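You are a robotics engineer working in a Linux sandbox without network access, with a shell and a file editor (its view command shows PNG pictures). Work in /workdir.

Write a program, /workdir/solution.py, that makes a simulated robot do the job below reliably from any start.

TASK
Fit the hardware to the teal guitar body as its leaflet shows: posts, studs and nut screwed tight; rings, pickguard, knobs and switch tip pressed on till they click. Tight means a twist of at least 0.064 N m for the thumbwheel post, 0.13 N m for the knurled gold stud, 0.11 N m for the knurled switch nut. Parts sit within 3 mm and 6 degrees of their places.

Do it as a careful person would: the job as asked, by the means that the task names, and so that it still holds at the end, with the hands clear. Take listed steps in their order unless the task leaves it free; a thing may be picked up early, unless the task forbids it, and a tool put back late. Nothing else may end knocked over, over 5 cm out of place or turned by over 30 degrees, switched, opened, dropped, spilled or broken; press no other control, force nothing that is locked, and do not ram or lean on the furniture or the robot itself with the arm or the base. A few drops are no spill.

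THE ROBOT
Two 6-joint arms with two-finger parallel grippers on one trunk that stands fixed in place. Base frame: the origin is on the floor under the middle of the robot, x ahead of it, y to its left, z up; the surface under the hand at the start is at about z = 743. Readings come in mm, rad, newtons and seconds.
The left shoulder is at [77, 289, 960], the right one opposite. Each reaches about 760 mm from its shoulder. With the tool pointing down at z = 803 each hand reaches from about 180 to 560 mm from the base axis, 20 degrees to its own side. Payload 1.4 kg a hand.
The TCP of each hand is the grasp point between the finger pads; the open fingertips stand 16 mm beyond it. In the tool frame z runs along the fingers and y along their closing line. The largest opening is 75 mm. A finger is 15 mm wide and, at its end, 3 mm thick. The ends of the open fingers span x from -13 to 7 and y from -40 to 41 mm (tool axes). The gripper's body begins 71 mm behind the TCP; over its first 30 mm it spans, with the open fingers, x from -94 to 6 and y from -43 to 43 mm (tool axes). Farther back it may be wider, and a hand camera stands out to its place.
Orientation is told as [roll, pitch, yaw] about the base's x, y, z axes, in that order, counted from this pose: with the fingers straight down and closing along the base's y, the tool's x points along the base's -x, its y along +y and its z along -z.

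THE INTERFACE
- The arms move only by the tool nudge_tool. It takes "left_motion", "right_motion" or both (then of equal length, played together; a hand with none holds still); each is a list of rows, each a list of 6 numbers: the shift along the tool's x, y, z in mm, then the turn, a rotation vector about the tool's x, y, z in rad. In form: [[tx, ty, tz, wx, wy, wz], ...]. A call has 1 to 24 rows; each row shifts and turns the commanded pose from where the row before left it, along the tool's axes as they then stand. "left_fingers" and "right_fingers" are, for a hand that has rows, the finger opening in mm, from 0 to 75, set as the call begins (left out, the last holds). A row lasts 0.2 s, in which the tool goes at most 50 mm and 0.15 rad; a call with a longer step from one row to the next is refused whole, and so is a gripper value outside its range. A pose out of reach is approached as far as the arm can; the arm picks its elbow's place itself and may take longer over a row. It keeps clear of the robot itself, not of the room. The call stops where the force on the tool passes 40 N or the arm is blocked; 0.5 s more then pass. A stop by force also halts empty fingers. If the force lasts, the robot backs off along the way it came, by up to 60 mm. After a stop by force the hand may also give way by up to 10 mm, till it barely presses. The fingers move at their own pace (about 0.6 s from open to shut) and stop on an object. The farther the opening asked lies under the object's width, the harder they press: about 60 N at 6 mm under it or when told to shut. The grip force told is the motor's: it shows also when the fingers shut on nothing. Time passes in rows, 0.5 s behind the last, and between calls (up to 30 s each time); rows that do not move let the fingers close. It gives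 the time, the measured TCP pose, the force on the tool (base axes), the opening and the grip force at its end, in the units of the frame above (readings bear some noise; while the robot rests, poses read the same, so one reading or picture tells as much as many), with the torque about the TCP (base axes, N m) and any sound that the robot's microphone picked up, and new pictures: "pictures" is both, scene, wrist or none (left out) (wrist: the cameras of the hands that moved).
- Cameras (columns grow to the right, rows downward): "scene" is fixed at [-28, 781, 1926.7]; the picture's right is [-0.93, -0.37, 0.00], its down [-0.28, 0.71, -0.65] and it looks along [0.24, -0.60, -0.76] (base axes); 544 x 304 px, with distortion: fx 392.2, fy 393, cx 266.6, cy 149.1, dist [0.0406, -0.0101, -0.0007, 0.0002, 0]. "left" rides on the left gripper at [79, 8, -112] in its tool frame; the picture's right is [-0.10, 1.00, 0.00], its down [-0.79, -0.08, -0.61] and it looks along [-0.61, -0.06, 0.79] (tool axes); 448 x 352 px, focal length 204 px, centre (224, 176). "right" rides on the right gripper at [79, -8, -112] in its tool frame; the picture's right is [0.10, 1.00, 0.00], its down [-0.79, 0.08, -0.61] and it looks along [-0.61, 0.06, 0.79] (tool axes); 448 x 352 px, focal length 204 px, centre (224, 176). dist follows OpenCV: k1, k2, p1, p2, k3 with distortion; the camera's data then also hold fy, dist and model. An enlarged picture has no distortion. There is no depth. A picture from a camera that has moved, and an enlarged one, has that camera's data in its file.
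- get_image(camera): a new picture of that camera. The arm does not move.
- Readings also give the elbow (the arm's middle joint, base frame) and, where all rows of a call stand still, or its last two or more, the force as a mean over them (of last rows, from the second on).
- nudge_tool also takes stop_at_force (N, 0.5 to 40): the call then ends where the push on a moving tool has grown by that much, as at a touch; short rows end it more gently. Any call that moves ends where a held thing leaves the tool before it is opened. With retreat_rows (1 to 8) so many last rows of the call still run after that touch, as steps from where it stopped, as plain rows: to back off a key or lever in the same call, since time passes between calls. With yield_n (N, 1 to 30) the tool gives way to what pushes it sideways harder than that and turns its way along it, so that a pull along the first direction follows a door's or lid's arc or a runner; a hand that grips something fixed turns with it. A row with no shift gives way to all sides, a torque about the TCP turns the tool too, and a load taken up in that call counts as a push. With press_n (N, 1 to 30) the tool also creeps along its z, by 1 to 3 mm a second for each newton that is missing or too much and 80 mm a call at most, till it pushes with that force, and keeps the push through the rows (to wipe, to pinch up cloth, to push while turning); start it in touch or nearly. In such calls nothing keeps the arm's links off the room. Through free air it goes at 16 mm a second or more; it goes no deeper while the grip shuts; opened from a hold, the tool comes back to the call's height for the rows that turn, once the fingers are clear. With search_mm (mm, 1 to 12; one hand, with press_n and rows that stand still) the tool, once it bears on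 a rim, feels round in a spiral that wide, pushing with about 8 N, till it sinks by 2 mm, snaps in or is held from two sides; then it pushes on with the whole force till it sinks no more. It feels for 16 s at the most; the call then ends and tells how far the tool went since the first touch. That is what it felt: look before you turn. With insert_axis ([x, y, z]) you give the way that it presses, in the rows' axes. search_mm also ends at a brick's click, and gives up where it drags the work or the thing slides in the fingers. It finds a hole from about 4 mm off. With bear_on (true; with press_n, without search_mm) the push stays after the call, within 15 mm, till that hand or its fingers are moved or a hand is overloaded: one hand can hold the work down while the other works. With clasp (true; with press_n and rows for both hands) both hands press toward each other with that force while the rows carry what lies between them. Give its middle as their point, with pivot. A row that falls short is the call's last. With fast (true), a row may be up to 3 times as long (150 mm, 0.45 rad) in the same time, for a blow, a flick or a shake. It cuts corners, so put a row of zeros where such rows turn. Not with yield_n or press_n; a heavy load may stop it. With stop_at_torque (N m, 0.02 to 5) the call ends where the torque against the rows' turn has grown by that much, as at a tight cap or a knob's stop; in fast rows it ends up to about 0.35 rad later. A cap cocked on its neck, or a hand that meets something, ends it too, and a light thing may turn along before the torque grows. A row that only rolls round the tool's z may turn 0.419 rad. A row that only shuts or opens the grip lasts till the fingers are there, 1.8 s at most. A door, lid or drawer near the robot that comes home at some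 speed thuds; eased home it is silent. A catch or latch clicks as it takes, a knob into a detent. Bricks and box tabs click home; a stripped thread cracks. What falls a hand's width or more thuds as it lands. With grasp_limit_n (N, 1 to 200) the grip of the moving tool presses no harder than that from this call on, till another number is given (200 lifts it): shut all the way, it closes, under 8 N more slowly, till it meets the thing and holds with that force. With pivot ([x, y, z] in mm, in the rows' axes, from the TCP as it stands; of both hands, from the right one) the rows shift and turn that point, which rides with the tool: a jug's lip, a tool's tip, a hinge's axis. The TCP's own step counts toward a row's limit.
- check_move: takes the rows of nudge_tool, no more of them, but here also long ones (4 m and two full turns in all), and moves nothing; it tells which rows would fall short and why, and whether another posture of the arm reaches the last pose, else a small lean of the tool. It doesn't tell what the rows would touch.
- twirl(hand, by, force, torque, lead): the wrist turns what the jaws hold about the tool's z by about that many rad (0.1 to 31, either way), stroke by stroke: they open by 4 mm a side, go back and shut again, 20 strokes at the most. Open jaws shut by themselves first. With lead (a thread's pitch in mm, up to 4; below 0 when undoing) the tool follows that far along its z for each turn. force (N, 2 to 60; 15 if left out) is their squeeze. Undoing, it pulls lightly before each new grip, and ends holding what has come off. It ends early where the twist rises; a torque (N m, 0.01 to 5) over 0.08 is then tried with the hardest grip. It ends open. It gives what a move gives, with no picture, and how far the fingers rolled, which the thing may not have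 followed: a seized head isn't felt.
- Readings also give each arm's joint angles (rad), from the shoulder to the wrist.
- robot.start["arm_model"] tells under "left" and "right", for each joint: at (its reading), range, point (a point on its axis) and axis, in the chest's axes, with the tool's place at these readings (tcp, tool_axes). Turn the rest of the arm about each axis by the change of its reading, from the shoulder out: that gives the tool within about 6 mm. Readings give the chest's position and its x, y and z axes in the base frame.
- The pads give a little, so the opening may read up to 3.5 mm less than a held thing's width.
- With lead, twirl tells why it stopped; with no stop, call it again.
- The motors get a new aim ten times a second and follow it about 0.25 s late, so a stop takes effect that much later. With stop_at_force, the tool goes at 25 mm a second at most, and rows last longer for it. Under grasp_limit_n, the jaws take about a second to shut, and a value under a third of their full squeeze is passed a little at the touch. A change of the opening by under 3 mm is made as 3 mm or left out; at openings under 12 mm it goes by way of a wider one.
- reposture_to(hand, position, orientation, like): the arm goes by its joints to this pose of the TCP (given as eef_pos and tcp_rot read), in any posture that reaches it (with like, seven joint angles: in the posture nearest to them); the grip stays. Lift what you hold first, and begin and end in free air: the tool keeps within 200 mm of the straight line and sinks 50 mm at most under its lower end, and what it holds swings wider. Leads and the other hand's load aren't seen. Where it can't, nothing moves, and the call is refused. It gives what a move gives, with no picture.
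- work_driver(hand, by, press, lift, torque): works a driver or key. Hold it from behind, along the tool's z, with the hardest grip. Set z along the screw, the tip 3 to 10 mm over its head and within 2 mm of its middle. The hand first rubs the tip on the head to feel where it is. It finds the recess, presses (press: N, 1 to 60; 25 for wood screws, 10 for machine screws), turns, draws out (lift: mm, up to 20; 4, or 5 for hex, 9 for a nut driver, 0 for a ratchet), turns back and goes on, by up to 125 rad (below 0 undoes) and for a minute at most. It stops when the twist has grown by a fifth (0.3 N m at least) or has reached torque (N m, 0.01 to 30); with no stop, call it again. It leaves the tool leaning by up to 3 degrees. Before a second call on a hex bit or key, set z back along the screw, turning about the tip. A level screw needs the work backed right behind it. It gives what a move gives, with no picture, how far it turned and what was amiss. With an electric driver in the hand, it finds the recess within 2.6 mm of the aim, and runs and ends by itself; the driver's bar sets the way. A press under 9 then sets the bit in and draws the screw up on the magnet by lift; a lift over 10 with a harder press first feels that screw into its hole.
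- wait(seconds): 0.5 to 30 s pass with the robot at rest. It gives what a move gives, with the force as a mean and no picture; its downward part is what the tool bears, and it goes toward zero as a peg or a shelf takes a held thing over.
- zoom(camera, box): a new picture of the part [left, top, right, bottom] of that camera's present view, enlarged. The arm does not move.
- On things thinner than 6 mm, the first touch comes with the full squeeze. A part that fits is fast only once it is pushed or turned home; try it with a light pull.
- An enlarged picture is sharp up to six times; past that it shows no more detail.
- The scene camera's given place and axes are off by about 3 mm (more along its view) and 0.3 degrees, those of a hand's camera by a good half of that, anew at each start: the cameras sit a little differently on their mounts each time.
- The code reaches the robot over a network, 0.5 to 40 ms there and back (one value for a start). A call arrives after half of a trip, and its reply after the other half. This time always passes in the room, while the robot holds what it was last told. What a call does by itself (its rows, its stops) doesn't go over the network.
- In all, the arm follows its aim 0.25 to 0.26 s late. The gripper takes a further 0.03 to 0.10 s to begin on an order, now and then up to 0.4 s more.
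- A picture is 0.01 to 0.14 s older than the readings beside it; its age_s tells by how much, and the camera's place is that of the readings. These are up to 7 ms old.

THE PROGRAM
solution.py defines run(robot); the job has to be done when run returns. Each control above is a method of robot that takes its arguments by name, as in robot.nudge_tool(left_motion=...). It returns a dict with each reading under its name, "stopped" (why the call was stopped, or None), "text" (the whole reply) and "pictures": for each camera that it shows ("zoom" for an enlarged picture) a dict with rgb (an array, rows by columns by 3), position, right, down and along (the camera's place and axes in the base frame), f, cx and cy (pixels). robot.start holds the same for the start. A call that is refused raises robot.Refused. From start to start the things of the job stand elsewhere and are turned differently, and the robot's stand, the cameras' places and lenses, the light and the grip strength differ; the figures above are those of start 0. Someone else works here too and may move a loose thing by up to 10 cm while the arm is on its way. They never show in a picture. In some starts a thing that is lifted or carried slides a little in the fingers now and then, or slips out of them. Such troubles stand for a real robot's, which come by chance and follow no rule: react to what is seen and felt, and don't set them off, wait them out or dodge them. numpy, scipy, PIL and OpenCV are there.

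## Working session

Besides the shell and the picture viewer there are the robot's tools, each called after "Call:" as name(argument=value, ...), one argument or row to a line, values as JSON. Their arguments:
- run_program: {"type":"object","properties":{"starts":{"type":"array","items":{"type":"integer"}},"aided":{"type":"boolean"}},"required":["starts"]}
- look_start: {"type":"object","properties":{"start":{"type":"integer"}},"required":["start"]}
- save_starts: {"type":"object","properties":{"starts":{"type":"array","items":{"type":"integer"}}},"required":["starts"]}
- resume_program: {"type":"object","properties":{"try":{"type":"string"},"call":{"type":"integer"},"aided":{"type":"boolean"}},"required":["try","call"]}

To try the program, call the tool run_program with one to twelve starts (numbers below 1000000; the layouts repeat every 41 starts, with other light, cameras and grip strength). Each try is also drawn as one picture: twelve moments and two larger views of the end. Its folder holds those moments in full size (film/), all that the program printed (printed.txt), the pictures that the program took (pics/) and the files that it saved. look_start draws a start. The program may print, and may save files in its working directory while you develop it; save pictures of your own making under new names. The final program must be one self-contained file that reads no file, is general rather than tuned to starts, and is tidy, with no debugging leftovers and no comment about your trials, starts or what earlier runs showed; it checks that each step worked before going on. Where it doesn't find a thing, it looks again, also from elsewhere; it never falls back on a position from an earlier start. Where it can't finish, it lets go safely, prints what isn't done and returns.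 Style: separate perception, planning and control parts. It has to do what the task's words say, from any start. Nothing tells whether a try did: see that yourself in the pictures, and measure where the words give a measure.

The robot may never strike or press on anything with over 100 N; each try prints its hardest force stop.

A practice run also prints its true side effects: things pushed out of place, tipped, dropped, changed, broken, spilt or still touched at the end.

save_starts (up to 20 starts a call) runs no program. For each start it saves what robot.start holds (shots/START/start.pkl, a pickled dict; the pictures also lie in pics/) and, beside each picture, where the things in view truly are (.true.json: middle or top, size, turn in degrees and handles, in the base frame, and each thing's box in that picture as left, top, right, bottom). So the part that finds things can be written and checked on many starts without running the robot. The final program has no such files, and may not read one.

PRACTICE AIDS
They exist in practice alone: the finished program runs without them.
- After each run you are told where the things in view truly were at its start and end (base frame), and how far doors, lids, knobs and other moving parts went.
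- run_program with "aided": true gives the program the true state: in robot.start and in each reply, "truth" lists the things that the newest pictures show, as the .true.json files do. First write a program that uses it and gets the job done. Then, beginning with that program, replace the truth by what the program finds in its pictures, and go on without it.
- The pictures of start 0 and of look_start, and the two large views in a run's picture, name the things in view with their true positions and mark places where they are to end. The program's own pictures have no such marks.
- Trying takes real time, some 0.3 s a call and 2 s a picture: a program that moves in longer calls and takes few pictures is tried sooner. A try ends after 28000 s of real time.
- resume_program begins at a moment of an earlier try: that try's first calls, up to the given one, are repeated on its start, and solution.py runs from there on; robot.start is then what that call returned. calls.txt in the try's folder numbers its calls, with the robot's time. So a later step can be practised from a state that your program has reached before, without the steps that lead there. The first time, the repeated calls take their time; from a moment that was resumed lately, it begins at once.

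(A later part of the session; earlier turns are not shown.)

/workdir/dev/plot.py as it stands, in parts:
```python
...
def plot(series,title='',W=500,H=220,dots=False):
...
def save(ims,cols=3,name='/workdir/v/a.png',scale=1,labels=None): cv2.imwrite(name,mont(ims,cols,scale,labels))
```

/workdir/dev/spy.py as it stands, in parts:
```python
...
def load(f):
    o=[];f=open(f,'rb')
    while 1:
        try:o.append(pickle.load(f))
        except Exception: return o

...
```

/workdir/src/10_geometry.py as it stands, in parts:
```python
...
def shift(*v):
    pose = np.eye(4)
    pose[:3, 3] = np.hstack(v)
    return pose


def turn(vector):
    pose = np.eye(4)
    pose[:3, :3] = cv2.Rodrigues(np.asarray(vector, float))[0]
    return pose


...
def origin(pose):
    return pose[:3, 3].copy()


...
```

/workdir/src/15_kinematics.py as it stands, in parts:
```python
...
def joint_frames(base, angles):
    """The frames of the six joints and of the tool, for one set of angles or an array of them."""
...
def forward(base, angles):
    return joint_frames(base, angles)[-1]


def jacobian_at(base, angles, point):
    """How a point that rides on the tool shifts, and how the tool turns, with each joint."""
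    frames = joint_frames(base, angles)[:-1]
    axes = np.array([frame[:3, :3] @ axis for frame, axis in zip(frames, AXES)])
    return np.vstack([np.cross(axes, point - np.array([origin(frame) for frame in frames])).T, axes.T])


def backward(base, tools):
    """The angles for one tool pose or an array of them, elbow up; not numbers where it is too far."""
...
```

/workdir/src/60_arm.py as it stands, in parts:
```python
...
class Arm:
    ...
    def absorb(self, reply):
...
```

View /workdir/v/a.png

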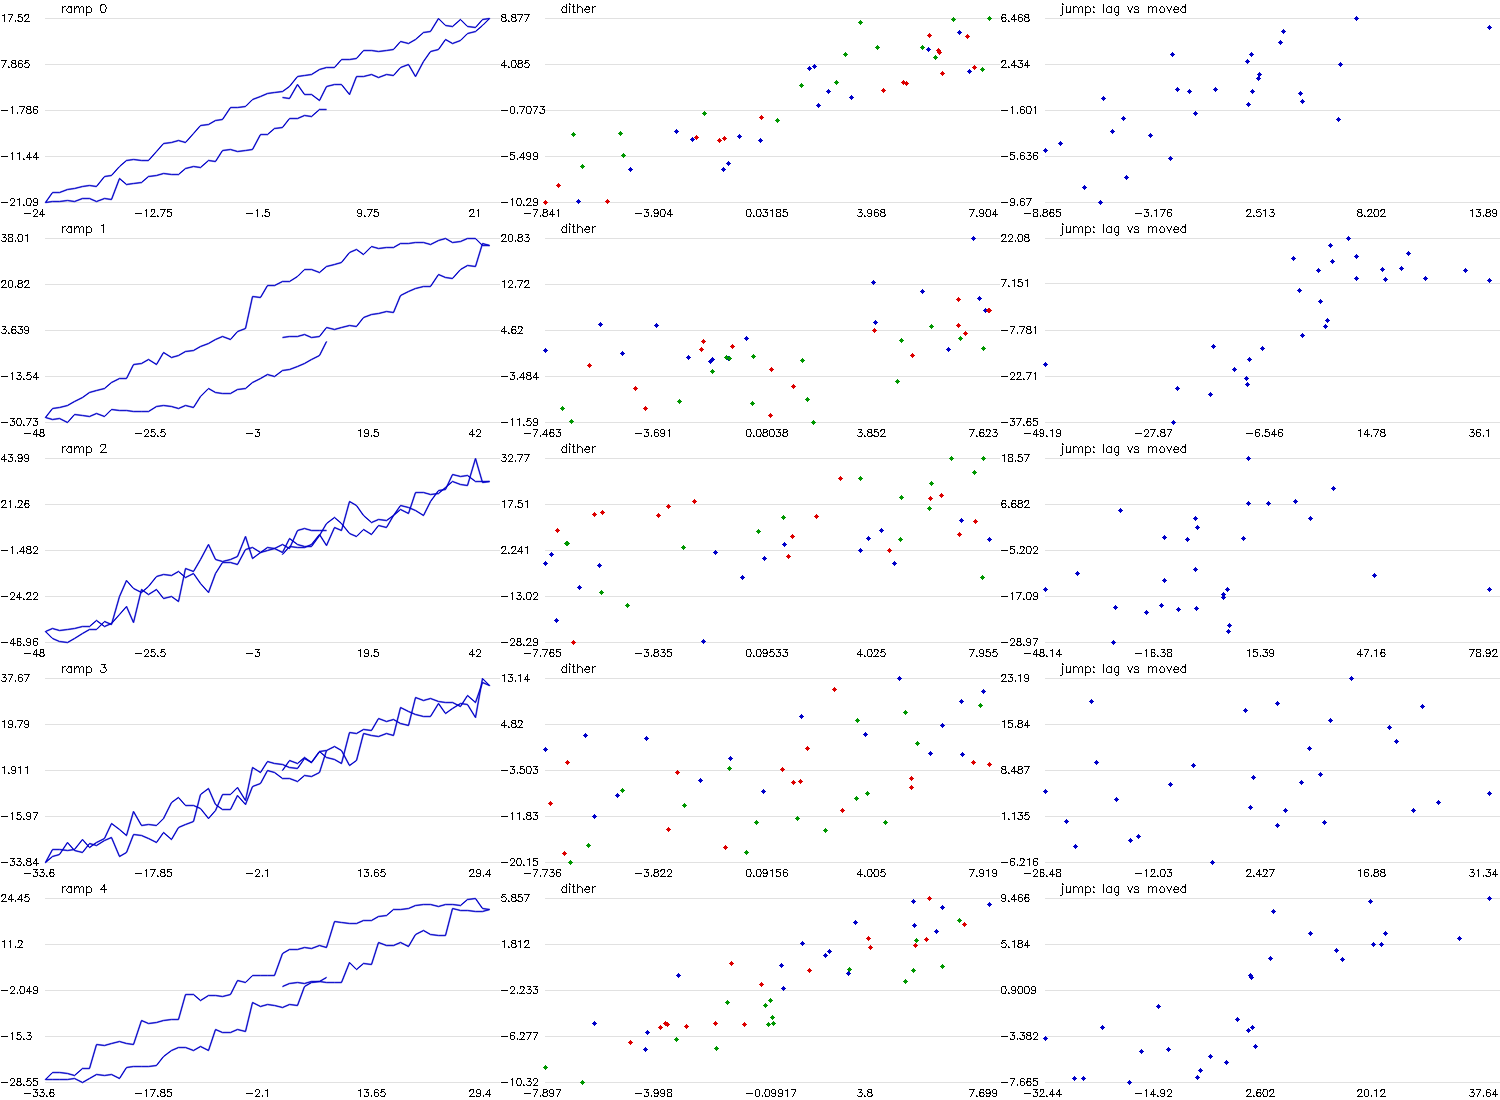

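```bash
cd /workdir/dev && cat > d30.py <<'E'
from spy import *; from plot import *
C=load('../runs/017_start1/calls.pkl');base=np.array([60,300,959.9])
for n,name,kw,dt,r in C[1:6]+C[50:80]:
    q=np.array(r['left_joint angles']);m=np.array([-q[0],q[1],q[3],q[4],q[5]-np.pi/2,q[6]])
    J=jacobian_at(base,m,origin(forward(base,m)));tau=J.T@np.r_[r['left_contact_force'],np.array(r['left_moment'])*1e3]
    print(n,r['t'],len(kw['left_motion']),(m*1e3).round().astype(int),r['left_eef_pos'],(-tau/STIFFNESS*1e3).round().astype(int))
E
python d30.py
```

```text
105 98.5 19 [ 112 1004  913 1147   -4 1381] [565.7, 312.4, 835.5] [ -4  -3  -6 -43 -13  14]
106 99.6 3 [ 112 1004  913 1147   -4 1381] [565.6, 312.4, 835.5] [  1  -5  -9 -54  -4  12]
107 100.6 2 [ 112 1004  911 1147   -4 1379] [565.8, 312.9, 836.0] [ -8  -6  -9 -51 -23  10]
108 101.3 1 [ 112 1004  911 1147   -4 1379] [565.9, 312.9, 836.0] [-10  -3  -2  -2 -25   0]
109 102.1 1 [ 112 1004  916 1150   -4 1379] [564.0, 312.8, 834.8] [  5  -4  -8 -50   7   7]
154 135.9 1 [ 120 1037  920 1161   14 1393] [556.0, 318.9, 817.3] [-2 -2  1 19 -7 -4]
155 136.6 1 [ 120 1035  922 1162   14 1395] [555.9, 318.7, 817.5] [ -2  -6  -6 -31 -10   6]
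156 137.3 1 [ 120 1031  927 1150   14 1393] [557.8, 318.9, 817.7] [ -4  13  19 115  -5 -20]
157 138.1 1 [ 119 1031  929 1152   14 1395] [556.9, 317.7, 817.4] [ -1  -7 -12 -80  -9  15]
158 138.8 1 [ 119 1030  927 1152    7 1393] [557.4, 316.6, 818.8] [  1 -15 -17 -84  -6  14]
159 139.6 1 [ 119 1028  920 1155    7 1393] [558.9, 316.6, 821.3] [  0  -7  -7 -26  -9   2]
160 140.3 1 [ 117 1028  916 1150    7 1393] [561.2, 316.4, 821.8] [ -6   1   6  48 -19  -6]
161 141.0 1 [ 117 1028  916 1152    7 1393] [561.0, 316.3, 822.0] [ -1  -2   4  49  -3 -10]
162 141.8 1 [ 117 1026  916 1148    5 1386] [561.6, 316.3, 822.9] [ -2   3  10  86  -8 -14]
163 142.5 1 [ 115 1025  918 1150    5 1386] [561.2, 315.2, 823.3] [  0 -12  -9 -24 -10   2]
164 143.3 1 [ 113 1025  911 1150    5 1388] [562.6, 315.0, 825.3] [ -4   2   8  62 -13 -10]
165 144.0 1 [ 113 1023  913 1150   -2 1386] [562.3, 313.7, 825.6] [  3  -5  -4 -15   4  -1]
166 144.7 1 [ 113 1023  913 1150   -2 1386] [562.4, 313.6, 825.9] [ -2  -5  -6 -30 -13   4]
167 145.5 1 [ 113 1019  911 1147   -2 1381] [564.1, 313.2, 828.2] [ -5   6  11  77 -11 -17]
168 146.2 1 [ 112 1018  911 1147   -2 1381] [564.5, 313.0, 828.9] [ -5  -3   4  51 -15 -14]
169 147.0 1 [ 110 1007  920 1136   -4 1381] [566.0, 312.4, 831.8] [ -2 -13 -10 -29 -22   9]
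170 147.7 1 [ 110 1005  911 1140   -4 1381] [567.7, 312.5, 835.0] [ -5   1   1   8 -15  -3]
171 148.5 1 [ 110 1004  906 1140   -7 1375] [569.0, 311.8, 837.0] [ -2   0   9  79  -9 -16]
172 149.3 1 [ 108 1005  906 1140   -7 1377] [569.2, 310.1, 836.9] [ 2  1  3 30  8 -6]
173 150.0 1 [ 108 1004  908 1133   -7 1377] [570.7, 310.2, 837.6] [ -7  15  25 163  -8 -26]
174 150.8 1 [ 106 1002  915 1129   -7 1377] [569.4, 310.2, 836.2] [ -3  -7  -5 -10 -13  -1]
175 151.5 1 [ 106 1000  909 1133   -9 1370] [570.6, 310.1, 838.5] [  3 -15 -16 -73  -8  12]
176 152.2 1 [ 105  998  902 1134   -7 1372] [571.7, 309.3, 840.3] [ 2 -4  2 41 -1 -8]
177 153.0 1 [ 103  998  904 1134   -7 1372] [571.6, 308.4, 840.3] [ -3  -5  -2  10 -12  -2]
178 153.7 1 [ 103  997  887 1138  -14 1370] [575.2, 307.8, 845.7] [  2  10  16 105  10 -20]
179 154.5 1 [ 103  997  888 1136  -14 1370] [575.0, 307.4, 845.5] [ 4  3  3 11 12 -4]
180 155.2 1 [ 103  997  892 1127  -14 1370] [576.9, 307.3, 845.6] [ 0 -3  0 19 -3 -4]
181 155.9 1 [ 101  993  894 1126  -14 1370] [576.7, 306.4, 846.1] [  1 -12  -7  -7  -9   4]
182 156.7 1 [  99  995  892 1126  -16 1365] [576.8, 305.8, 845.9] [ -1   2   7  57  -1 -11]
183 157.4 1 [  99  993  894 1126  -14 1365] [576.6, 305.8, 845.9] [ -5 -10  -5   1 -19  -5]
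```

```bash
cd /workdir/dev && cat > d31.py <<'E'
from spy import *; from plot import *
class Fk: pass
def lags(run):
    C=load(run+'/calls.pkl');out={}
    for side in('left','right'):
        T=None;L=[]
        for n,name,kw,dt,r in C:
            if name=='reposture_to' and kw['hand']==side:
                f=Fk();f.start=dict(r,pictures={side:{'f':204}});a=Arm(f,side);o=kw['orientation'];T=shift(kw['position'])@turn(Z*o[2])@turn(Y*o[1])@turn(X*o[0])@DOWN
            if T is None or name!='nudge_tool' or side+'_motion' not in kw: continue
            if r['stopped']: T=None;continue
            Q=[backward(a.base,T)]
            for row in kw[side+'_motion']: T=T@shift(row[:3])@turn(row[3:]);Q.append(backward(a.base,T))
            m=a.motors;a.absorb(r);Q=np.array(Q);d=np.diff(Q,axis=0);d=d[abs(d).max(1)>1e-7]
            if len(d)<2: continue
            F=joint_frames(a.base,a.motors);rr=[np.hypot(*(origin(f)-a.base)[:2])*np.sign(origin(f)[0]-60) for f in F]
            L.append(np.r_[Q[-1]-a.motors,d[-4:].sum(0),rr[4],rr[4]-rr[2]])
        out[side]=np.array(L)
    return out
if __name__=='__main__':
    D=[l for r in sorted(glob.glob('../runs/01[12]*')) for l in lags(r).values()];ims=[]
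    for j in range(6):
        for sg in(-1,1):
            ims.append(plot([(l[l[:,6+j]*sg>.02,12+(j==2)],l[l[:,6+j]*sg>.02,j]*1e3) for l in D if (l[:,6+j]*sg>.02).any()] or [[0,1]],'joint %d dir %d'%(j,sg),dots=True,W=380))
    save(ims,4)
E
python d31.py
```

```text
(no output)
```

View /workdir/v/a.png

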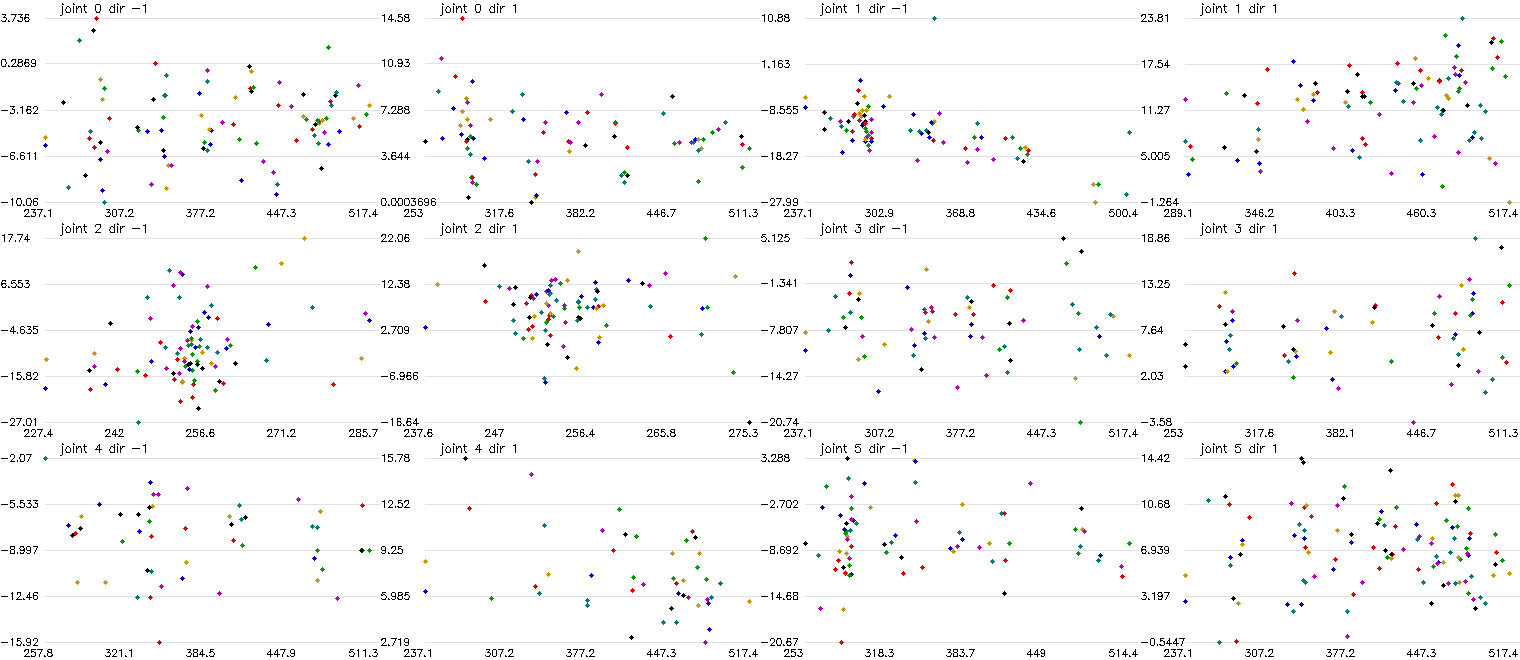

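```bash
cd /workdir; ls; wc -l src/* dev/lib.py dev/spy.py; cat src/00_head.py src/10_geometry.py src/15_kinematics.py
```

```text
dev
mont.py
pics
runs
shots
solution.py
src
start0
v
   14 src/00_head.py
  246 src/10_geometry.py
   61 src/15_kinematics.py
  211 src/20_models.py
  231 src/30_fitting.py
   71 src/35_colours.py
  133 src/37_parts.py
  177 src/40_bench.py
   55 src/45_closeup.py
  211 src/50_planning.py
  165 src/60_arm.py
   92 src/70_survey.py
  129 src/80_skills.py
   30 dev/lib.py
   38 dev/spy.py
 1864 total
"""Fit the hardware to the teal guitar body, in the order of its leaflet."""

from functools import cache, cached_property

import cv2
import numpy as np
from scipy.interpolate import CubicSpline
from scipy.optimize import least_squares, linear_sum_assignment
from scipy.spatial import ConvexHull
from scipy.spatial.transform import Rotation


class Trouble(Exception):
    """A step did not go as planned."""
# =====================================================================================================
# GEOMETRY: poses are 4 x 4 matrices in mm; shapes are edge samples, convex solids and coloured patches
# =====================================================================================================

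X, Y, Z = np.eye(3)


def unit(v):
    v = np.asarray(v, float)
    return v / (np.linalg.norm(v, axis=-1, keepdims=True) + 1e-12)


def length(v):
    return float(np.linalg.norm(v))


def wrap(angle, period=2 * np.pi):
    return (angle + period / 2) % period - period / 2


def shift(*v):
    pose = np.eye(4)
    pose[:3, 3] = np.hstack(v)
    return pose


def turn(vector):
    pose = np.eye(4)
    pose[:3, :3] = cv2.Rodrigues(np.asarray(vector, float))[0]
    return pose


def turn_about(point, vector):
    return shift(point) @ turn(vector) @ shift(-np.asarray(point))


def rotvec(pose):
    return Rotation.from_matrix(pose[:3, :3]).as_rotvec()


def swing(a, b):
    """The least rotation vector that takes direction a to direction b."""
    axis = np.cross(unit(a), unit(b))
    return unit(axis) * np.arctan2(length(axis), unit(a) @ unit(b))


def inverse(pose):
    out = np.eye(4)
    out[:3, :3] = pose[:3, :3].T
    out[:3, 3] = -pose[:3, :3].T @ pose[:3, 3]
    return out


def apply(pose, points):
    return np.asarray(points, float) @ pose[:3, :3].T + pose[:3, 3]


def origin(pose):
    return pose[:3, 3].copy()


def heading(pose):
    return float(np.arctan2(pose[1, 0], pose[0, 0]))


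def lean(pose):
    return float(np.arccos(np.clip(pose[2, 2], -1, 1)))


def upright(pose):
    return turn_about(origin(pose), swing(pose[:3, 2], Z)) @ pose


def blend(a, b, share):
    pose = turn(share * rotvec(b @ inverse(a))) @ a
    pose[:3, 3] = (1 - share) * a[:3, 3] + share * b[:3, 3]
    return pose


def eased(count):
    """Shares of a way, in a little more than so many steps, that begin and end gently."""
    shares = np.linspace(0, 1, int(count) + 2)[1:]
    return 0.4 * shares + 0.3 * (1 - np.cos(np.pi * shares))


def circle(radius, x=0.0, y=0.0, sides=36, phase=0.0):
    angle = phase + np.arange(sides) * 2 * np.pi / sides
    return np.c_[x + radius * np.cos(angle), y + radius * np.sin(angle)]


def oblong(width, depth, radius=0.01, x=0.0, y=0.0):
    """A rectangle with rounded corners, anticlockwise."""
    arc = np.linspace(0, np.pi / 2, int(2.5 + radius)) if radius > 0.1 else np.array([np.pi / 4])
    corners = []
    for k, (sx, sy) in enumerate([(1, 1), (-1, 1), (-1, -1), (1, -1)]):
        angle = arc + k * np.pi / 2
        corners.append(np.c_[x + sx * (width / 2 - radius) + radius * np.cos(angle),
                             y + sy * (depth / 2 - radius) + radius * np.sin(angle)])
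    return np.vstack(corners)


def inside(polygon, point):
    """Signed distance of a point from a polygon's rim, positive within."""
    return cv2.pointPolygonTest(np.asarray(polygon, np.float32)[:, :2].copy(), (float(point[0]), float(point[1])), True)


class Solid:
    """The convex hull of some points."""

    def __init__(self, corners, planes=None):
        self.corners = np.asarray(corners, float)
        self.planes = np.unique(ConvexHull(self.corners).equations.round(5), axis=0) if planes is None else planes
        self.middle = (self.corners.min(0) + self.corners.max(0)) / 2
        self.radius = np.linalg.norm(self.corners - self.middle, axis=1).max()

    def moved(self, pose):
        return Solid(apply(pose, self.corners), self.planes @ inverse(pose))

    def gap(self, points):
        """A lower bound of each point's distance from the solid, negative within."""
        return (points @ self.planes[:, :3].T + self.planes[:, 3]).max(1)

    def hides(self, points, eye, grow=-0.12):
        rays = unit(points - eye)
        near = np.flatnonzero(np.linalg.norm(np.cross(rays, self.middle - eye), axis=1) < self.radius + abs(grow))
        start = points[near] @ self.planes[:, :3].T + self.planes[:, 3] - grow
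        rate = -rays[near] @ self.planes[:, :3].T + 1e-9
        meet = -start / rate
        enter = np.where(rate < 0, meet, 0).max(1, initial=0)
        leave = np.where(rate > 0, meet, np.inf).min(1, initial=np.inf)
        hidden = np.zeros(len(points), bool)
        hidden[near] = enter < np.minimum(leave, np.linalg.norm(points[near] - eye, axis=1))
        return hidden


class Shape:
    """What a thing looks like and the room it takes, in its own frame."""

    def __init__(self, pitch=1.0):
        self.pitch = pitch
        self.edges = np.zeros((0, 14))   # point, tangent, normals of the two faces, crease or not, length
        self.patches = np.zeros((0, 7))  # point, normal, colour
        self.solids = []

    def lines(self, starts, ends, first, second, crease):
        size = np.linalg.norm(ends - starts, axis=1)
        count = np.where(size > 0.02, np.ceil(size / self.pitch + 0.013), 0).astype(int)
        index = np.repeat(np.arange(len(size)), count)
        share = np.concatenate([(np.arange(n) + 0.5) / max(n, 1) for n in count])[:, None]
        first, second = np.broadcast_to(first, starts.shape), np.broadcast_to(second, starts.shape)
        rows = np.c_[starts[index] + share * (ends - starts)[index], unit(ends - starts)[index], first[index],
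                     second[index], np.broadcast_to(crease, size.shape)[index], size[index] / count[index]]
        self.edges = np.vstack([self.edges, rows])
        return self

    def mark(self, outline, z, facing=1, closed=True):
        """A line on a level face: the rim of a hole or of a patch of colour."""
        ring = np.c_[outline, np.full(len(outline), z)]
        last = None if closed else -1
        return self.lines(ring[:last], np.roll(ring, -1, 0)[:last], facing * Z, facing * Z, 1)

    def paint(self, points, z, colour, normal=Z):
        points = np.atleast_2d(points)
        ones = np.ones((len(points), 1))
        self.patches = np.vstack([self.patches, np.c_[points, z * ones, normal * ones, colour * ones]])
        return self

    def block(self, outline, low, high):
        """A solid that shows no edges of its own."""
        self.solids.append(Solid([[*p, z] for p in outline for z in (low, high)]))
        return self

    def loft(self, outline, profile, colour=None, solid=True):
        """An outline swept through (inset, height) pairs, from below; a clockwise outline makes a hole."""
        side = unit((np.roll(outline, -1, 0) - outline) @ [[0, -1], [1, 0]])
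        before = np.roll(side, 1, 0)
        mitre = (side + before) / (1 + (side * before).sum(1))[:, None]
        rings = [np.c_[outline - inset * mitre, np.full(len(outline), z)] for inset, z in profile]
        faces = [unit(np.c_[side * (z1 - z0), np.full(len(side), i1 - i0)])
                 for (i0, z0), (i1, z1) in zip(profile, profile[1:])]
        for ring, under, over in zip(rings, [-Z] + faces, faces + [Z]):
            self.lines(ring, np.roll(ring, -1, 0), under, over, (under * over).sum(1) < 0.84)
        for low, high, face in zip(rings, rings[1:], faces):
            self.lines(low, high, face, np.roll(face, 1, 0), (face * np.roll(face, 1, 0)).sum(1) < 0.6)
            if colour is not None and high[0, 2] - low[0, 2] > 4:
                middle = (low + high + np.roll(low + high, -1, 0)) / 4
                self.paint(middle[::2, :2], middle[0, 2], colour, face[::2])
        if solid:
            self.solids.append(Solid(np.vstack(rings)))
        return self

    def lathe(self, profile, colour=None, x=0.0, y=0.0):
        """A convex body of revolution through (radius, height) pairs."""
        widest = max(r for r, _ in profile)
        return self.loft(circle(widest, x, y, 48 if widest > 4.4 else 24), [(widest - r, z) for r, z in profile], colour)

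    def add(self, other, pose):
        spin = pose[:3, :3].T
        e, p = other.edges, other.patches
        self.edges = np.vstack([self.edges, np.c_[apply(pose, e[:, :3]), e[:, 3:6] @ spin, e[:, 6:9] @ spin,
                                                  e[:, 9:12] @ spin, e[:, 12:]]])
        self.patches = np.vstack([self.patches, np.c_[apply(pose, p[:, :3]), p[:, 3:6] @ spin, p[:, 6]]])
        self.solids += other.placed(pose)
        return self

    def placed(self, pose):
        return [s.moved(pose) for s in self.solids]

    @cached_property
    def corners(self):
        points = np.vstack([s.corners for s in self.solids])
        return points[ConvexHull(points).vertices]

    @cached_property
    def middle(self):
        return (self.corners.min(0) + self.corners.max(0)) / 2

    @cached_property
    def radius(self):
        return float(np.linalg.norm(self.corners - self.middle, axis=1).max())

    def unhidden(self, rows, pose, eye, screens):
        own_eye = apply(inverse(pose), eye)
        for solid in self.solids:
            rows = rows[~solid.hides(rows[:, :3], own_eye)]
        for solid in screens:
            rows = rows[~solid.hides(apply(pose, rows[:, :3]), eye, 0.6)]
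        return rows

    def outline_from(self, pose, eye, screens=(), wanted=None):
        """Points, tangents and lengths of the edges that an eye sees."""
        e = self.edges
        look = unit(apply(inverse(pose), eye) - e[:, :3])
        first, second = (look * e[:, 6:9]).sum(1), (look * e[:, 9:12]).sum(1)
        e = e[(first * second < 0) | ((e[:, 12] > 0) & (np.minimum(first, second) > 0))]
        if wanted is not None:
            e = e[wanted(apply(pose, e[:, :3]))]
        e = self.unhidden(e, pose, eye, screens)
        return apply(pose, e[:, :3]), e[:, 3:6] @ pose[:3, :3].T, e[:, 13]

    def patches_from(self, pose, eye, screens=()):
        """Points and colours of the patches that an eye sees."""
        p = self.patches
        p = p[(unit(apply(inverse(pose), eye) - p[:, :3]) * p[:, 3:6]).sum(1) > 0.3]
        p = self.unhidden(p, pose, eye, screens)
        return apply(pose, p[:, :3]), p[:, 6].astype(int)
# =====================================================================================================
# KINEMATICS: six angles (azimuth, shoulder, elbow, wrist pitch, wrist yaw, roll), alike for both arms
# =====================================================================================================

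LINKS = np.array([(0, 0, 0), (20, 0, 0), (0, 0, 264), (-60, 0, 245), (0, 0, 73.9), (0, 0, 0), (44, 0, 166.5)])
AXES = np.array([Z, Y, Y, Y, -X, -Z])
RANGES = np.array([(-2.5, 2.5), (-1.535, 2.059), (0.25, 3.054), (-1.535, 1.535), (-1.535, 1.535), (-2.059, 2.059)])
USUAL_ANGLES = np.array([0, 0.7, 1.5, 0.9, 0, 0])
DOWN = np.diag([-1.0, 1.0, -1.0, 1.0])


def joint_frames(base, angles):
    """The frames of the six joints and of the tool, for one set of angles or an array of them."""
    angles = np.asarray(angles, float)
    frame, frames = shift(base), []
    for k, axis in enumerate(AXES):
        cross = np.zeros((4, 4))
        cross[:3, :3] = np.cross(np.eye(3), axis)
        angle = angles[..., k, None, None]
        frame = frame @ shift(LINKS[k]) @ (np.eye(4) + np.sin(angle) * cross + (1 - np.cos(angle)) * (cross @ cross))
        frames.append(frame)
    return frames + [frame @ shift(LINKS[-1])]


def forward(base, angles):
    return joint_frames(base, angles)[-1]


def jacobian_at(base, angles, point):
    """How a point that rides on the tool shifts, and how the tool turns, with each joint."""
    frames = joint_frames(base, angles)[:-1]
    axes = np.array([frame[:3, :3] @ axis for frame, axis in zip(frames, AXES)])
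    return np.vstack([np.cross(axes, point - np.array([origin(frame) for frame in frames])).T, axes.T])


def backward(base, tools):
    """The angles for one tool pose or an array of them, elbow up; not numbers where it is too far."""
    wrist = tools[..., :3, 3] - tools[..., :3, :3] @ LINKS[-1] - base
    azimuth = np.arctan2(wrist[..., 1], wrist[..., 0])
    out = np.stack([np.cos(azimuth), np.sin(azimuth), 0 * azimuth], -1)
    side = np.einsum("...i,...ij->...j", np.cross(Z, out), tools[..., :3, :3])
    pitch = np.arctan2((out * tools[..., :3, 2]).sum(-1), tools[..., 2, 2]) % (2 * np.pi)
    far = (out * wrist).sum(-1) - LINKS[1, 0] - LINKS[4, 2] * np.sin(pitch)
    high = wrist[..., 2] - LINKS[4, 2] * np.cos(pitch)
    upper, fore = length(LINKS[2]), length(LINKS[3])
    with np.errstate(invalid="ignore"):
        bend = np.arccos((far ** 2 + high ** 2 - upper ** 2 - fore ** 2) / (2 * upper * fore))
    shoulder = np.arctan2(far, high) - np.arctan2(fore * np.sin(bend), upper + fore * np.cos(bend))
    elbow = bend - np.arctan2(LINKS[3, 0], LINKS[3, 2])
    return np.stack([azimuth, shoulder, elbow, pitch - shoulder - elbow, np.arcsin(np.clip(side[..., 2], -1, 1)),
                     np.arctan2(-side[..., 0], side[..., 1])], -1)


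def leeway(angles):
    """How far the angles are from the nearest joint limit; negative beyond it."""
    return np.nan_to_num(np.minimum(angles - RANGES[:, 0], RANGES[:, 1] - angles).min(-1), nan=-1.0)


def hand_pose(point, yaw=0.0, tilt=0.0):
    """Fingers down with the camera behind them; tilt swings the fingers away from the camera's side."""
    return shift(point) @ turn(Z * yaw) @ turn(-Y * tilt) @ DOWN
```

```bash
cd /workdir; cat src/20_models.py
```

```text
# =====================================================================================================
# THE THINGS: each part has its origin in the middle of its foot and its z up, as it is fitted
# =====================================================================================================

GREEN, CREAM, GOLD, AMBER, BLACK, STEEL, TEAL = range(7)

# The body's frame: on its top, in the middle pickup cavity; x toward the neck.
POST_HOLES = [(-102, 37), (-102, -37)]
STUD_HOLES = [(-150, 41), (-150, -41)]
CAVITIES = [(-56, 0), (0, 0), (56, 0)]
GUARD_PINS = [(-6, -71), (66, -71)]
TONE_POTS = [(-126, -80), (-174, -98)]
VOLUME_POTS = [(-74, -98), (-120, -126)]
SWITCH = (116, 84)
BODY_RIM = [(161.0, 29.6), (151.5, 32.7), (144.0, 36.4), (142.5, 45.9), (151.7, 57.1), (165.5, 64.6), (171.3, 75.4),
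            (169.7, 93.6), (156.1, 108.9), (129.6, 119.2), (100.2, 121.4), (79.0, 116.5), (55.6, 105.9), (31.5, 97.8),
            (10.6, 97.7), (-17.5, 107.4), (-50.9, 130.8), (-82.6, 145.5), (-117.8, 150.0), (-156.1, 142.3),
            (-191.1, 119.8), (-214.4, 86.9), (-228.1, 42.7), (-231.0, 0.0), (-228.3, -43.3), (-216.9, -83.8),
            (-194.6, -119.4), (-164.7, -141.5), (-125.0, -151.9), (-89.3, -149.1), (-57.9, -136.5), (-27.9, -114.0),
            (-4.4, -101.8), (17.6, -99.1), (40.0, -103.1), (59.2, -111.4), (77.9, -118.4), (100.1, -120.7),
            (119.3, -114.9), (128.9, -98.8), (125.5, -82.5), (112.9, -66.7), (108.2, -55.2), (116.7, -40.6),
            (135.1, -33.6), (152.1, -32.9), (160.1, -30.2)]


def body_rim():
    along = np.r_[0, np.cumsum(np.linalg.norm(np.diff(BODY_RIM, axis=0), axis=1))]
    return CubicSpline(along, BODY_RIM)(np.linspace(0, along[-1], 500))


def body_shape():
    s = Shape(1.5).mark(body_rim(), 0, closed=False)
    s.mark(np.array([(160, 27.4), (88.1, 27.4), (88.1, -27.4), (160, -27.4)]), 0, closed=False)
    for place in CAVITIES:
        s.mark(oblong(37.9, 69.9, 2.1, *place), 0)
    for place in POST_HOLES:
        s.mark(circle(6.1, *place), 0.4).mark(circle(3.15, *place), 0.4)
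    for place in STUD_HOLES:
        s.lathe([(5.95, 0), (5.95, 3.05)], None, *place).mark(circle(3.9, *place), 3.05)
    for place in GUARD_PINS:
        s.lathe([(5.05, 0), (5.05, 6.0)], None, *place)
        s.lathe([(1.95, 6.0), (1.95, 11.0), (1.0, 12.0)], None, *place)
    for place in TONE_POTS + VOLUME_POTS:
        s.loft(circle(6.6, *place, 6, np.pi / 6), [(0, 0), (0, 3.0)])
        s.lathe([(2.9, 3.0), (2.9, 12.9), (2.0, 14.0)], None, *place)
    s.lathe([(5.96, 0), (5.96, 8.2), (5.0, 10.1)], None, *SWITCH)
    return s.lathe([(2.0, 10.1), (2.0, 27.1), (1.0, 28.1)], None, *SWITCH)


def post_shape():
    s = Shape().lathe([(1.95, 0), (2.95, 1.05), (2.95, 9.0)]).lathe([(8.58, 9.0), (8.58, 17.0)])
    return s.lathe([(2.0, 17.0), (2.0, 28.8), (1.0, 30.0)]).paint(circle(5, sides=12), 17, STEEL)


def stud_shape():
    s = Shape().lathe([(2.4, 0), (3.3, 0.9), (3.3, 16.5)], GOLD)
    s.lathe([(9.25, 16.5), (9.25, 24.0), (6, 25.2), (1, 25.9)], GOLD)
    return s.paint(circle(4, sides=12), 26, GOLD)


def knob_shape(colour):
    s = Shape().lathe([(12.5, 0), (12.5, 13.9), (10.95, 15.45)], colour).mark(circle(7.1), 15.7)
    return s.paint(circle(9, sides=12), 15.45, colour).paint(circle(4, sides=8), 15.7, STEEL)


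def washer_shape(radius, bore, height, colour):
    s = Shape().lathe([(radius, 0), (radius, height)]).mark(circle(bore), height).mark(circle(bore), 0, -1)
    return s.paint(circle((radius + bore) / 2, sides=16), height, colour)


def nut_shape():
    return washer_shape(9.15, 5.9, 6.55, STEEL)


def plate_shape():
    return washer_shape(17, 6.36, 3.0, CREAM)


def tip_shape():
    s = Shape().lathe([(5.05, 0), (5.05, 14.2), (4.5, 16.3), (2.9, 18.0)], CREAM)
    return s.paint(circle(1, sides=4), 18.0, CREAM)


def tailpiece_shape():
    s = Shape().loft(oblong(17.0, 60.0, 2), [(0, 0), (0, 11.0), (0.3, 12.2), (1.1, 13.1), (2.4, 13.5)], GOLD)
    for y in (-41, 41):
        s.lathe([(11, 0), (11, 7.0)], None, 0, y).mark(circle(6.3, 0, y), 7.0).paint(circle(9, 0, y, 6), 7.0, GOLD)
    return s.paint([(0, y) for y in range(-24, 25, 6)], 13.5, GOLD)


def bridge_shape():
    s = Shape().loft(oblong(14.0, 88.1, 6.85), [(0, 0), (0, 9.0)])
    for y in (-37, 37):
        s.mark(circle(2.35, 0, y, 24), 9.0).paint(circle(5, 0, y, 6), 9.0, STEEL)
    return s.block(oblong(3, 58), 9.0, 12).paint([(0, y) for y in (-26, -16, -5, 5, 16, 26)], 12, GOLD)


def humbucker_shape(colour):
    s = Shape(1.5).loft(oblong(36.9, 68.9, 3.0), [(0, 0), (0, 2.0)])
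    if colour == STEEL:
        s.loft(oblong(37.0, 69.0, 2.6), [(0, 3.2), (0, 20.6), (0.3, 21.6), (1.0, 22.3), (2.1, 22.6)])
    else:
        s.loft(oblong(35.0, 67.0, 6.0), [(0, 2.0), (0, 20.0)], BLACK)
        for x in (-9.45, 9.45):
            s.loft(oblong(18.2, 68.8, 8.2, x), [(0, 20.0), (0, 22.6)])
    for x in (-9.5, 9.5):
        for k in range(-5, 6, 2):
            s.mark(circle(2.5, x, k * 5.08, 12), 23)
        s.paint([(x, k * 5.08) for k in range(-4, 5, 2)] * 2, 22.6, colour)
    return s


def ring_shape():
    s = Shape(1.5).loft(oblong(46.05, 90, 3.1), [(0, 0), (0, 8.0)], solid=False)
    s.loft(oblong(38.0, 70.0, 2.0)[::-1], [(0, 0), (0, 8.0)], solid=False)
    for sign in (-1, 1):
        s.block(oblong(4, 86, x=21 * sign), 0, 8.0).block(oblong(42, 10, y=40 * sign), 0, 8.0)
        s.paint([(21 * sign, y) for y in range(-30, 31, 12)] + [(x, 40 * sign) for x in (-10, 0, 10)], 8.0, CREAM)
    return s


def pickguard_shape():
    rim = np.array([(-60.13, -15.98), (-56.97, -18.74), (-34.39, -22.01), (43.6, -13.88), (46.99, -11.13),
                    (59.45, 8.25), (56.02, 17.69), (53.2, 19.66), (-55.43, 19.66), (-58.46, 16.15)])
    s = Shape(1.5).mark(rim, 3).block(rim, 0, 3)
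    for x in (-36, 36):
        s.mark(circle(2.35, x, 0, 24), 3)
    return s.paint([(x, y) for x in range(-48, 50, 19) for y in (-8, 12)], 3, CREAM)


def finger_solids(sign):
    levels = [(16.3, -4.8, 5, 1.8), (10, -11.5, 5, 3.1), (-12, -37, 5.8, 6.9), (-38, -72, 6.5, 18), (-56, -78, 7, 22)]
    rings = [[(x, y * sign, z) for x in (back, front) for y in (0, thick)] for z, back, front, thick in levels]
    return [Solid(sum(rings[:3], [])), Solid(sum(rings[2:], []))]


FINGERS = {sign: finger_solids(sign) for sign in (-1, 1)}
PALM = Solid([(x, y, z) for x in (-94, 8) for y in (-46, 46) for z in (-101, -54)])


def hand_solids(tool, opening):
    return [s.moved(tool @ shift(0, sign * opening / 2, 0)) for sign in FINGERS for s in FINGERS[sign]] + [PALM.moved(tool)]


def fingers_shape(opening):
    """The outline of both fingers as the hand's own camera sees it."""
    outline = np.array([(6.5, 18.2, -38), (5.8, 7.85, -11.64), (5.2, 4.8, 7), (5.2, 3.9, 12.5), (5.2, 0.66, 16.3),
                        (-4.35, 0.22, 16.3), (-16.76, 0.22, 2.65), (-23, 0.66, 0), (-37, 1.98, -12)])
    s = Shape(0.7)
    for sign in (-1, 1):
        points = (outline + Y * opening / 2) * [1, sign, 1]
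        s.lines(points[:-1], points[1:], -Z, -Z, 1)
    return s


def camera_mount(sign):
    mount = shift(79.1, 7.8 * sign, -112.2)
    right, along = unit([-0.0975 * sign, 0.9952, 0]), unit([-0.609, -0.05966 * sign, 0.791])
    mount[:3, :3] = np.column_stack([right, np.cross(along, right), along])
    return mount


BODY = body_shape()
BODY_SLAB = Solid([(x, y, z) for x in (-220, 160) for y in (-100, 100) for z in (-40, -0.8)])
BODY_HEIGHT = 45.0     # of its top over the table
BODY_LEVEL = 785.0     # of its top, roughly


class Kind:
    """A kind of part, how it can lie and be held, and how it is made fast.

    folds: its rotational symmetry, 0 if round. grips: (x, y, yaw of the hand, width between the fingers).
    floor: the lowest the fingers may reach on it. entry: how far above its seat it first meets the body.
    lying: the turns about its y with which it can rest on a table. torque (N m) is for screwed parts.
    """

    def __init__(self, name, shape, folds, grips, floor, entry, lying=(), clicks=False, torque=0.0, two_faced=False):
        self.name, self.shape, self.folds, self.grips, self.floor, self.entry = name, shape, folds, grips, floor, entry
        self.lying, self.clicks, self.torque, self.two_faced = np.radians(lying), clicks, torque, two_faced
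        self.colours = sorted(set(shape.patches[:, 6].astype(int)))


def across(width, *places):
    return [(0, y, np.pi / 2, width) for y in places]


def around(width):
    return [(0, 0, 0, width)]


POST = Kind("thumbwheel post", post_shape(), 0, around(17.2), 8.5, 9.5, [90], torque=0.064)
STUD = Kind("gold stud", stud_shape(), 0, around(18.5), 17.3, 17.0, [70, 180], torque=0.13)
NUT = Kind("switch nut", nut_shape(), 0, around(18.3), 1.0, 25.2, [90], torque=0.11, two_faced=True)
TAILPIECE = Kind("tailpiece", tailpiece_shape(), 2, across(17, 0, -14, 14), 3.0, 3.1, [90, 180])
BRIDGE = Kind("bridge", bridge_shape(), 2, across(14, 0, -16, 16), 1.8, 13.0, [90, 180])
HUMBUCKERS = [Kind(f"{name} humbucker", humbucker_shape(colour), 2, across(37, 0, -14, 14) + around(69), 14.5, 13.0, [90, 180])
              for name, colour in (("black", BLACK), ("silver", STEEL), ("cream", CREAM))]
RING = Kind("pickup ring", ring_shape(), 2, across(46, 0, -12, 12, -30, 30) + [(0, 40 * s, 0, 10) for s in (-1, 1)]
            + [(21 * s, y, np.pi / 2, 4) for s in (-1, 1) for y in (-18, 0)], 1.8, 10.0, clicks=True)
PICKGUARD = Kind("pickguard", pickguard_shape(), 1, [(x, 0.6 + 0.052 * x, 0.052 + yaw, 38.1 - 0.104 * x)
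                                                     for x in (0, -20) for yaw in (0, np.pi)], 0.0, 6.0, clicks=True)
TONE_KNOB, VOLUME_KNOB = (Kind(f"{name} knob", knob_shape(colour), 0, around(25), 3.0, 11.0, [90, 180], clicks=True)
                          for name, colour in (("black", BLACK), ("amber", AMBER)))
PLATE = Kind("switch plate", plate_shape(), 0, around(34), 0.0, 28.2, two_faced=True)
TIP = Kind("switch tip", tip_shape(), 0, around(10.1), 4.0, 12.0, [90], clicks=True)

# The leaflet's steps: what goes where, as the seated part's pose in the body's frame.
STEPS = [(kind, shift(*place, height)) for kind, places, height in [
    (POST, POST_HOLES, -8.6), (TAILPIECE, [np.mean(STUD_HOLES, 0)], 0), (STUD, STUD_HOLES, -9.5),
    (BRIDGE, [np.mean(POST_HOLES, 0)], 8.4), *[(kind, [place], -13) for kind, place in zip(HUMBUCKERS, CAVITIES)],
    (RING, CAVITIES, 0), (PICKGUARD, [np.mean(GUARD_PINS, 0)], 6), (TONE_KNOB, TONE_POTS, 3),
    (VOLUME_KNOB, VOLUME_POTS, 3), (PLATE, [SWITCH], 0), (NUT, [SWITCH], 3), (TIP, [SWITCH], 16)] for place in places]
```

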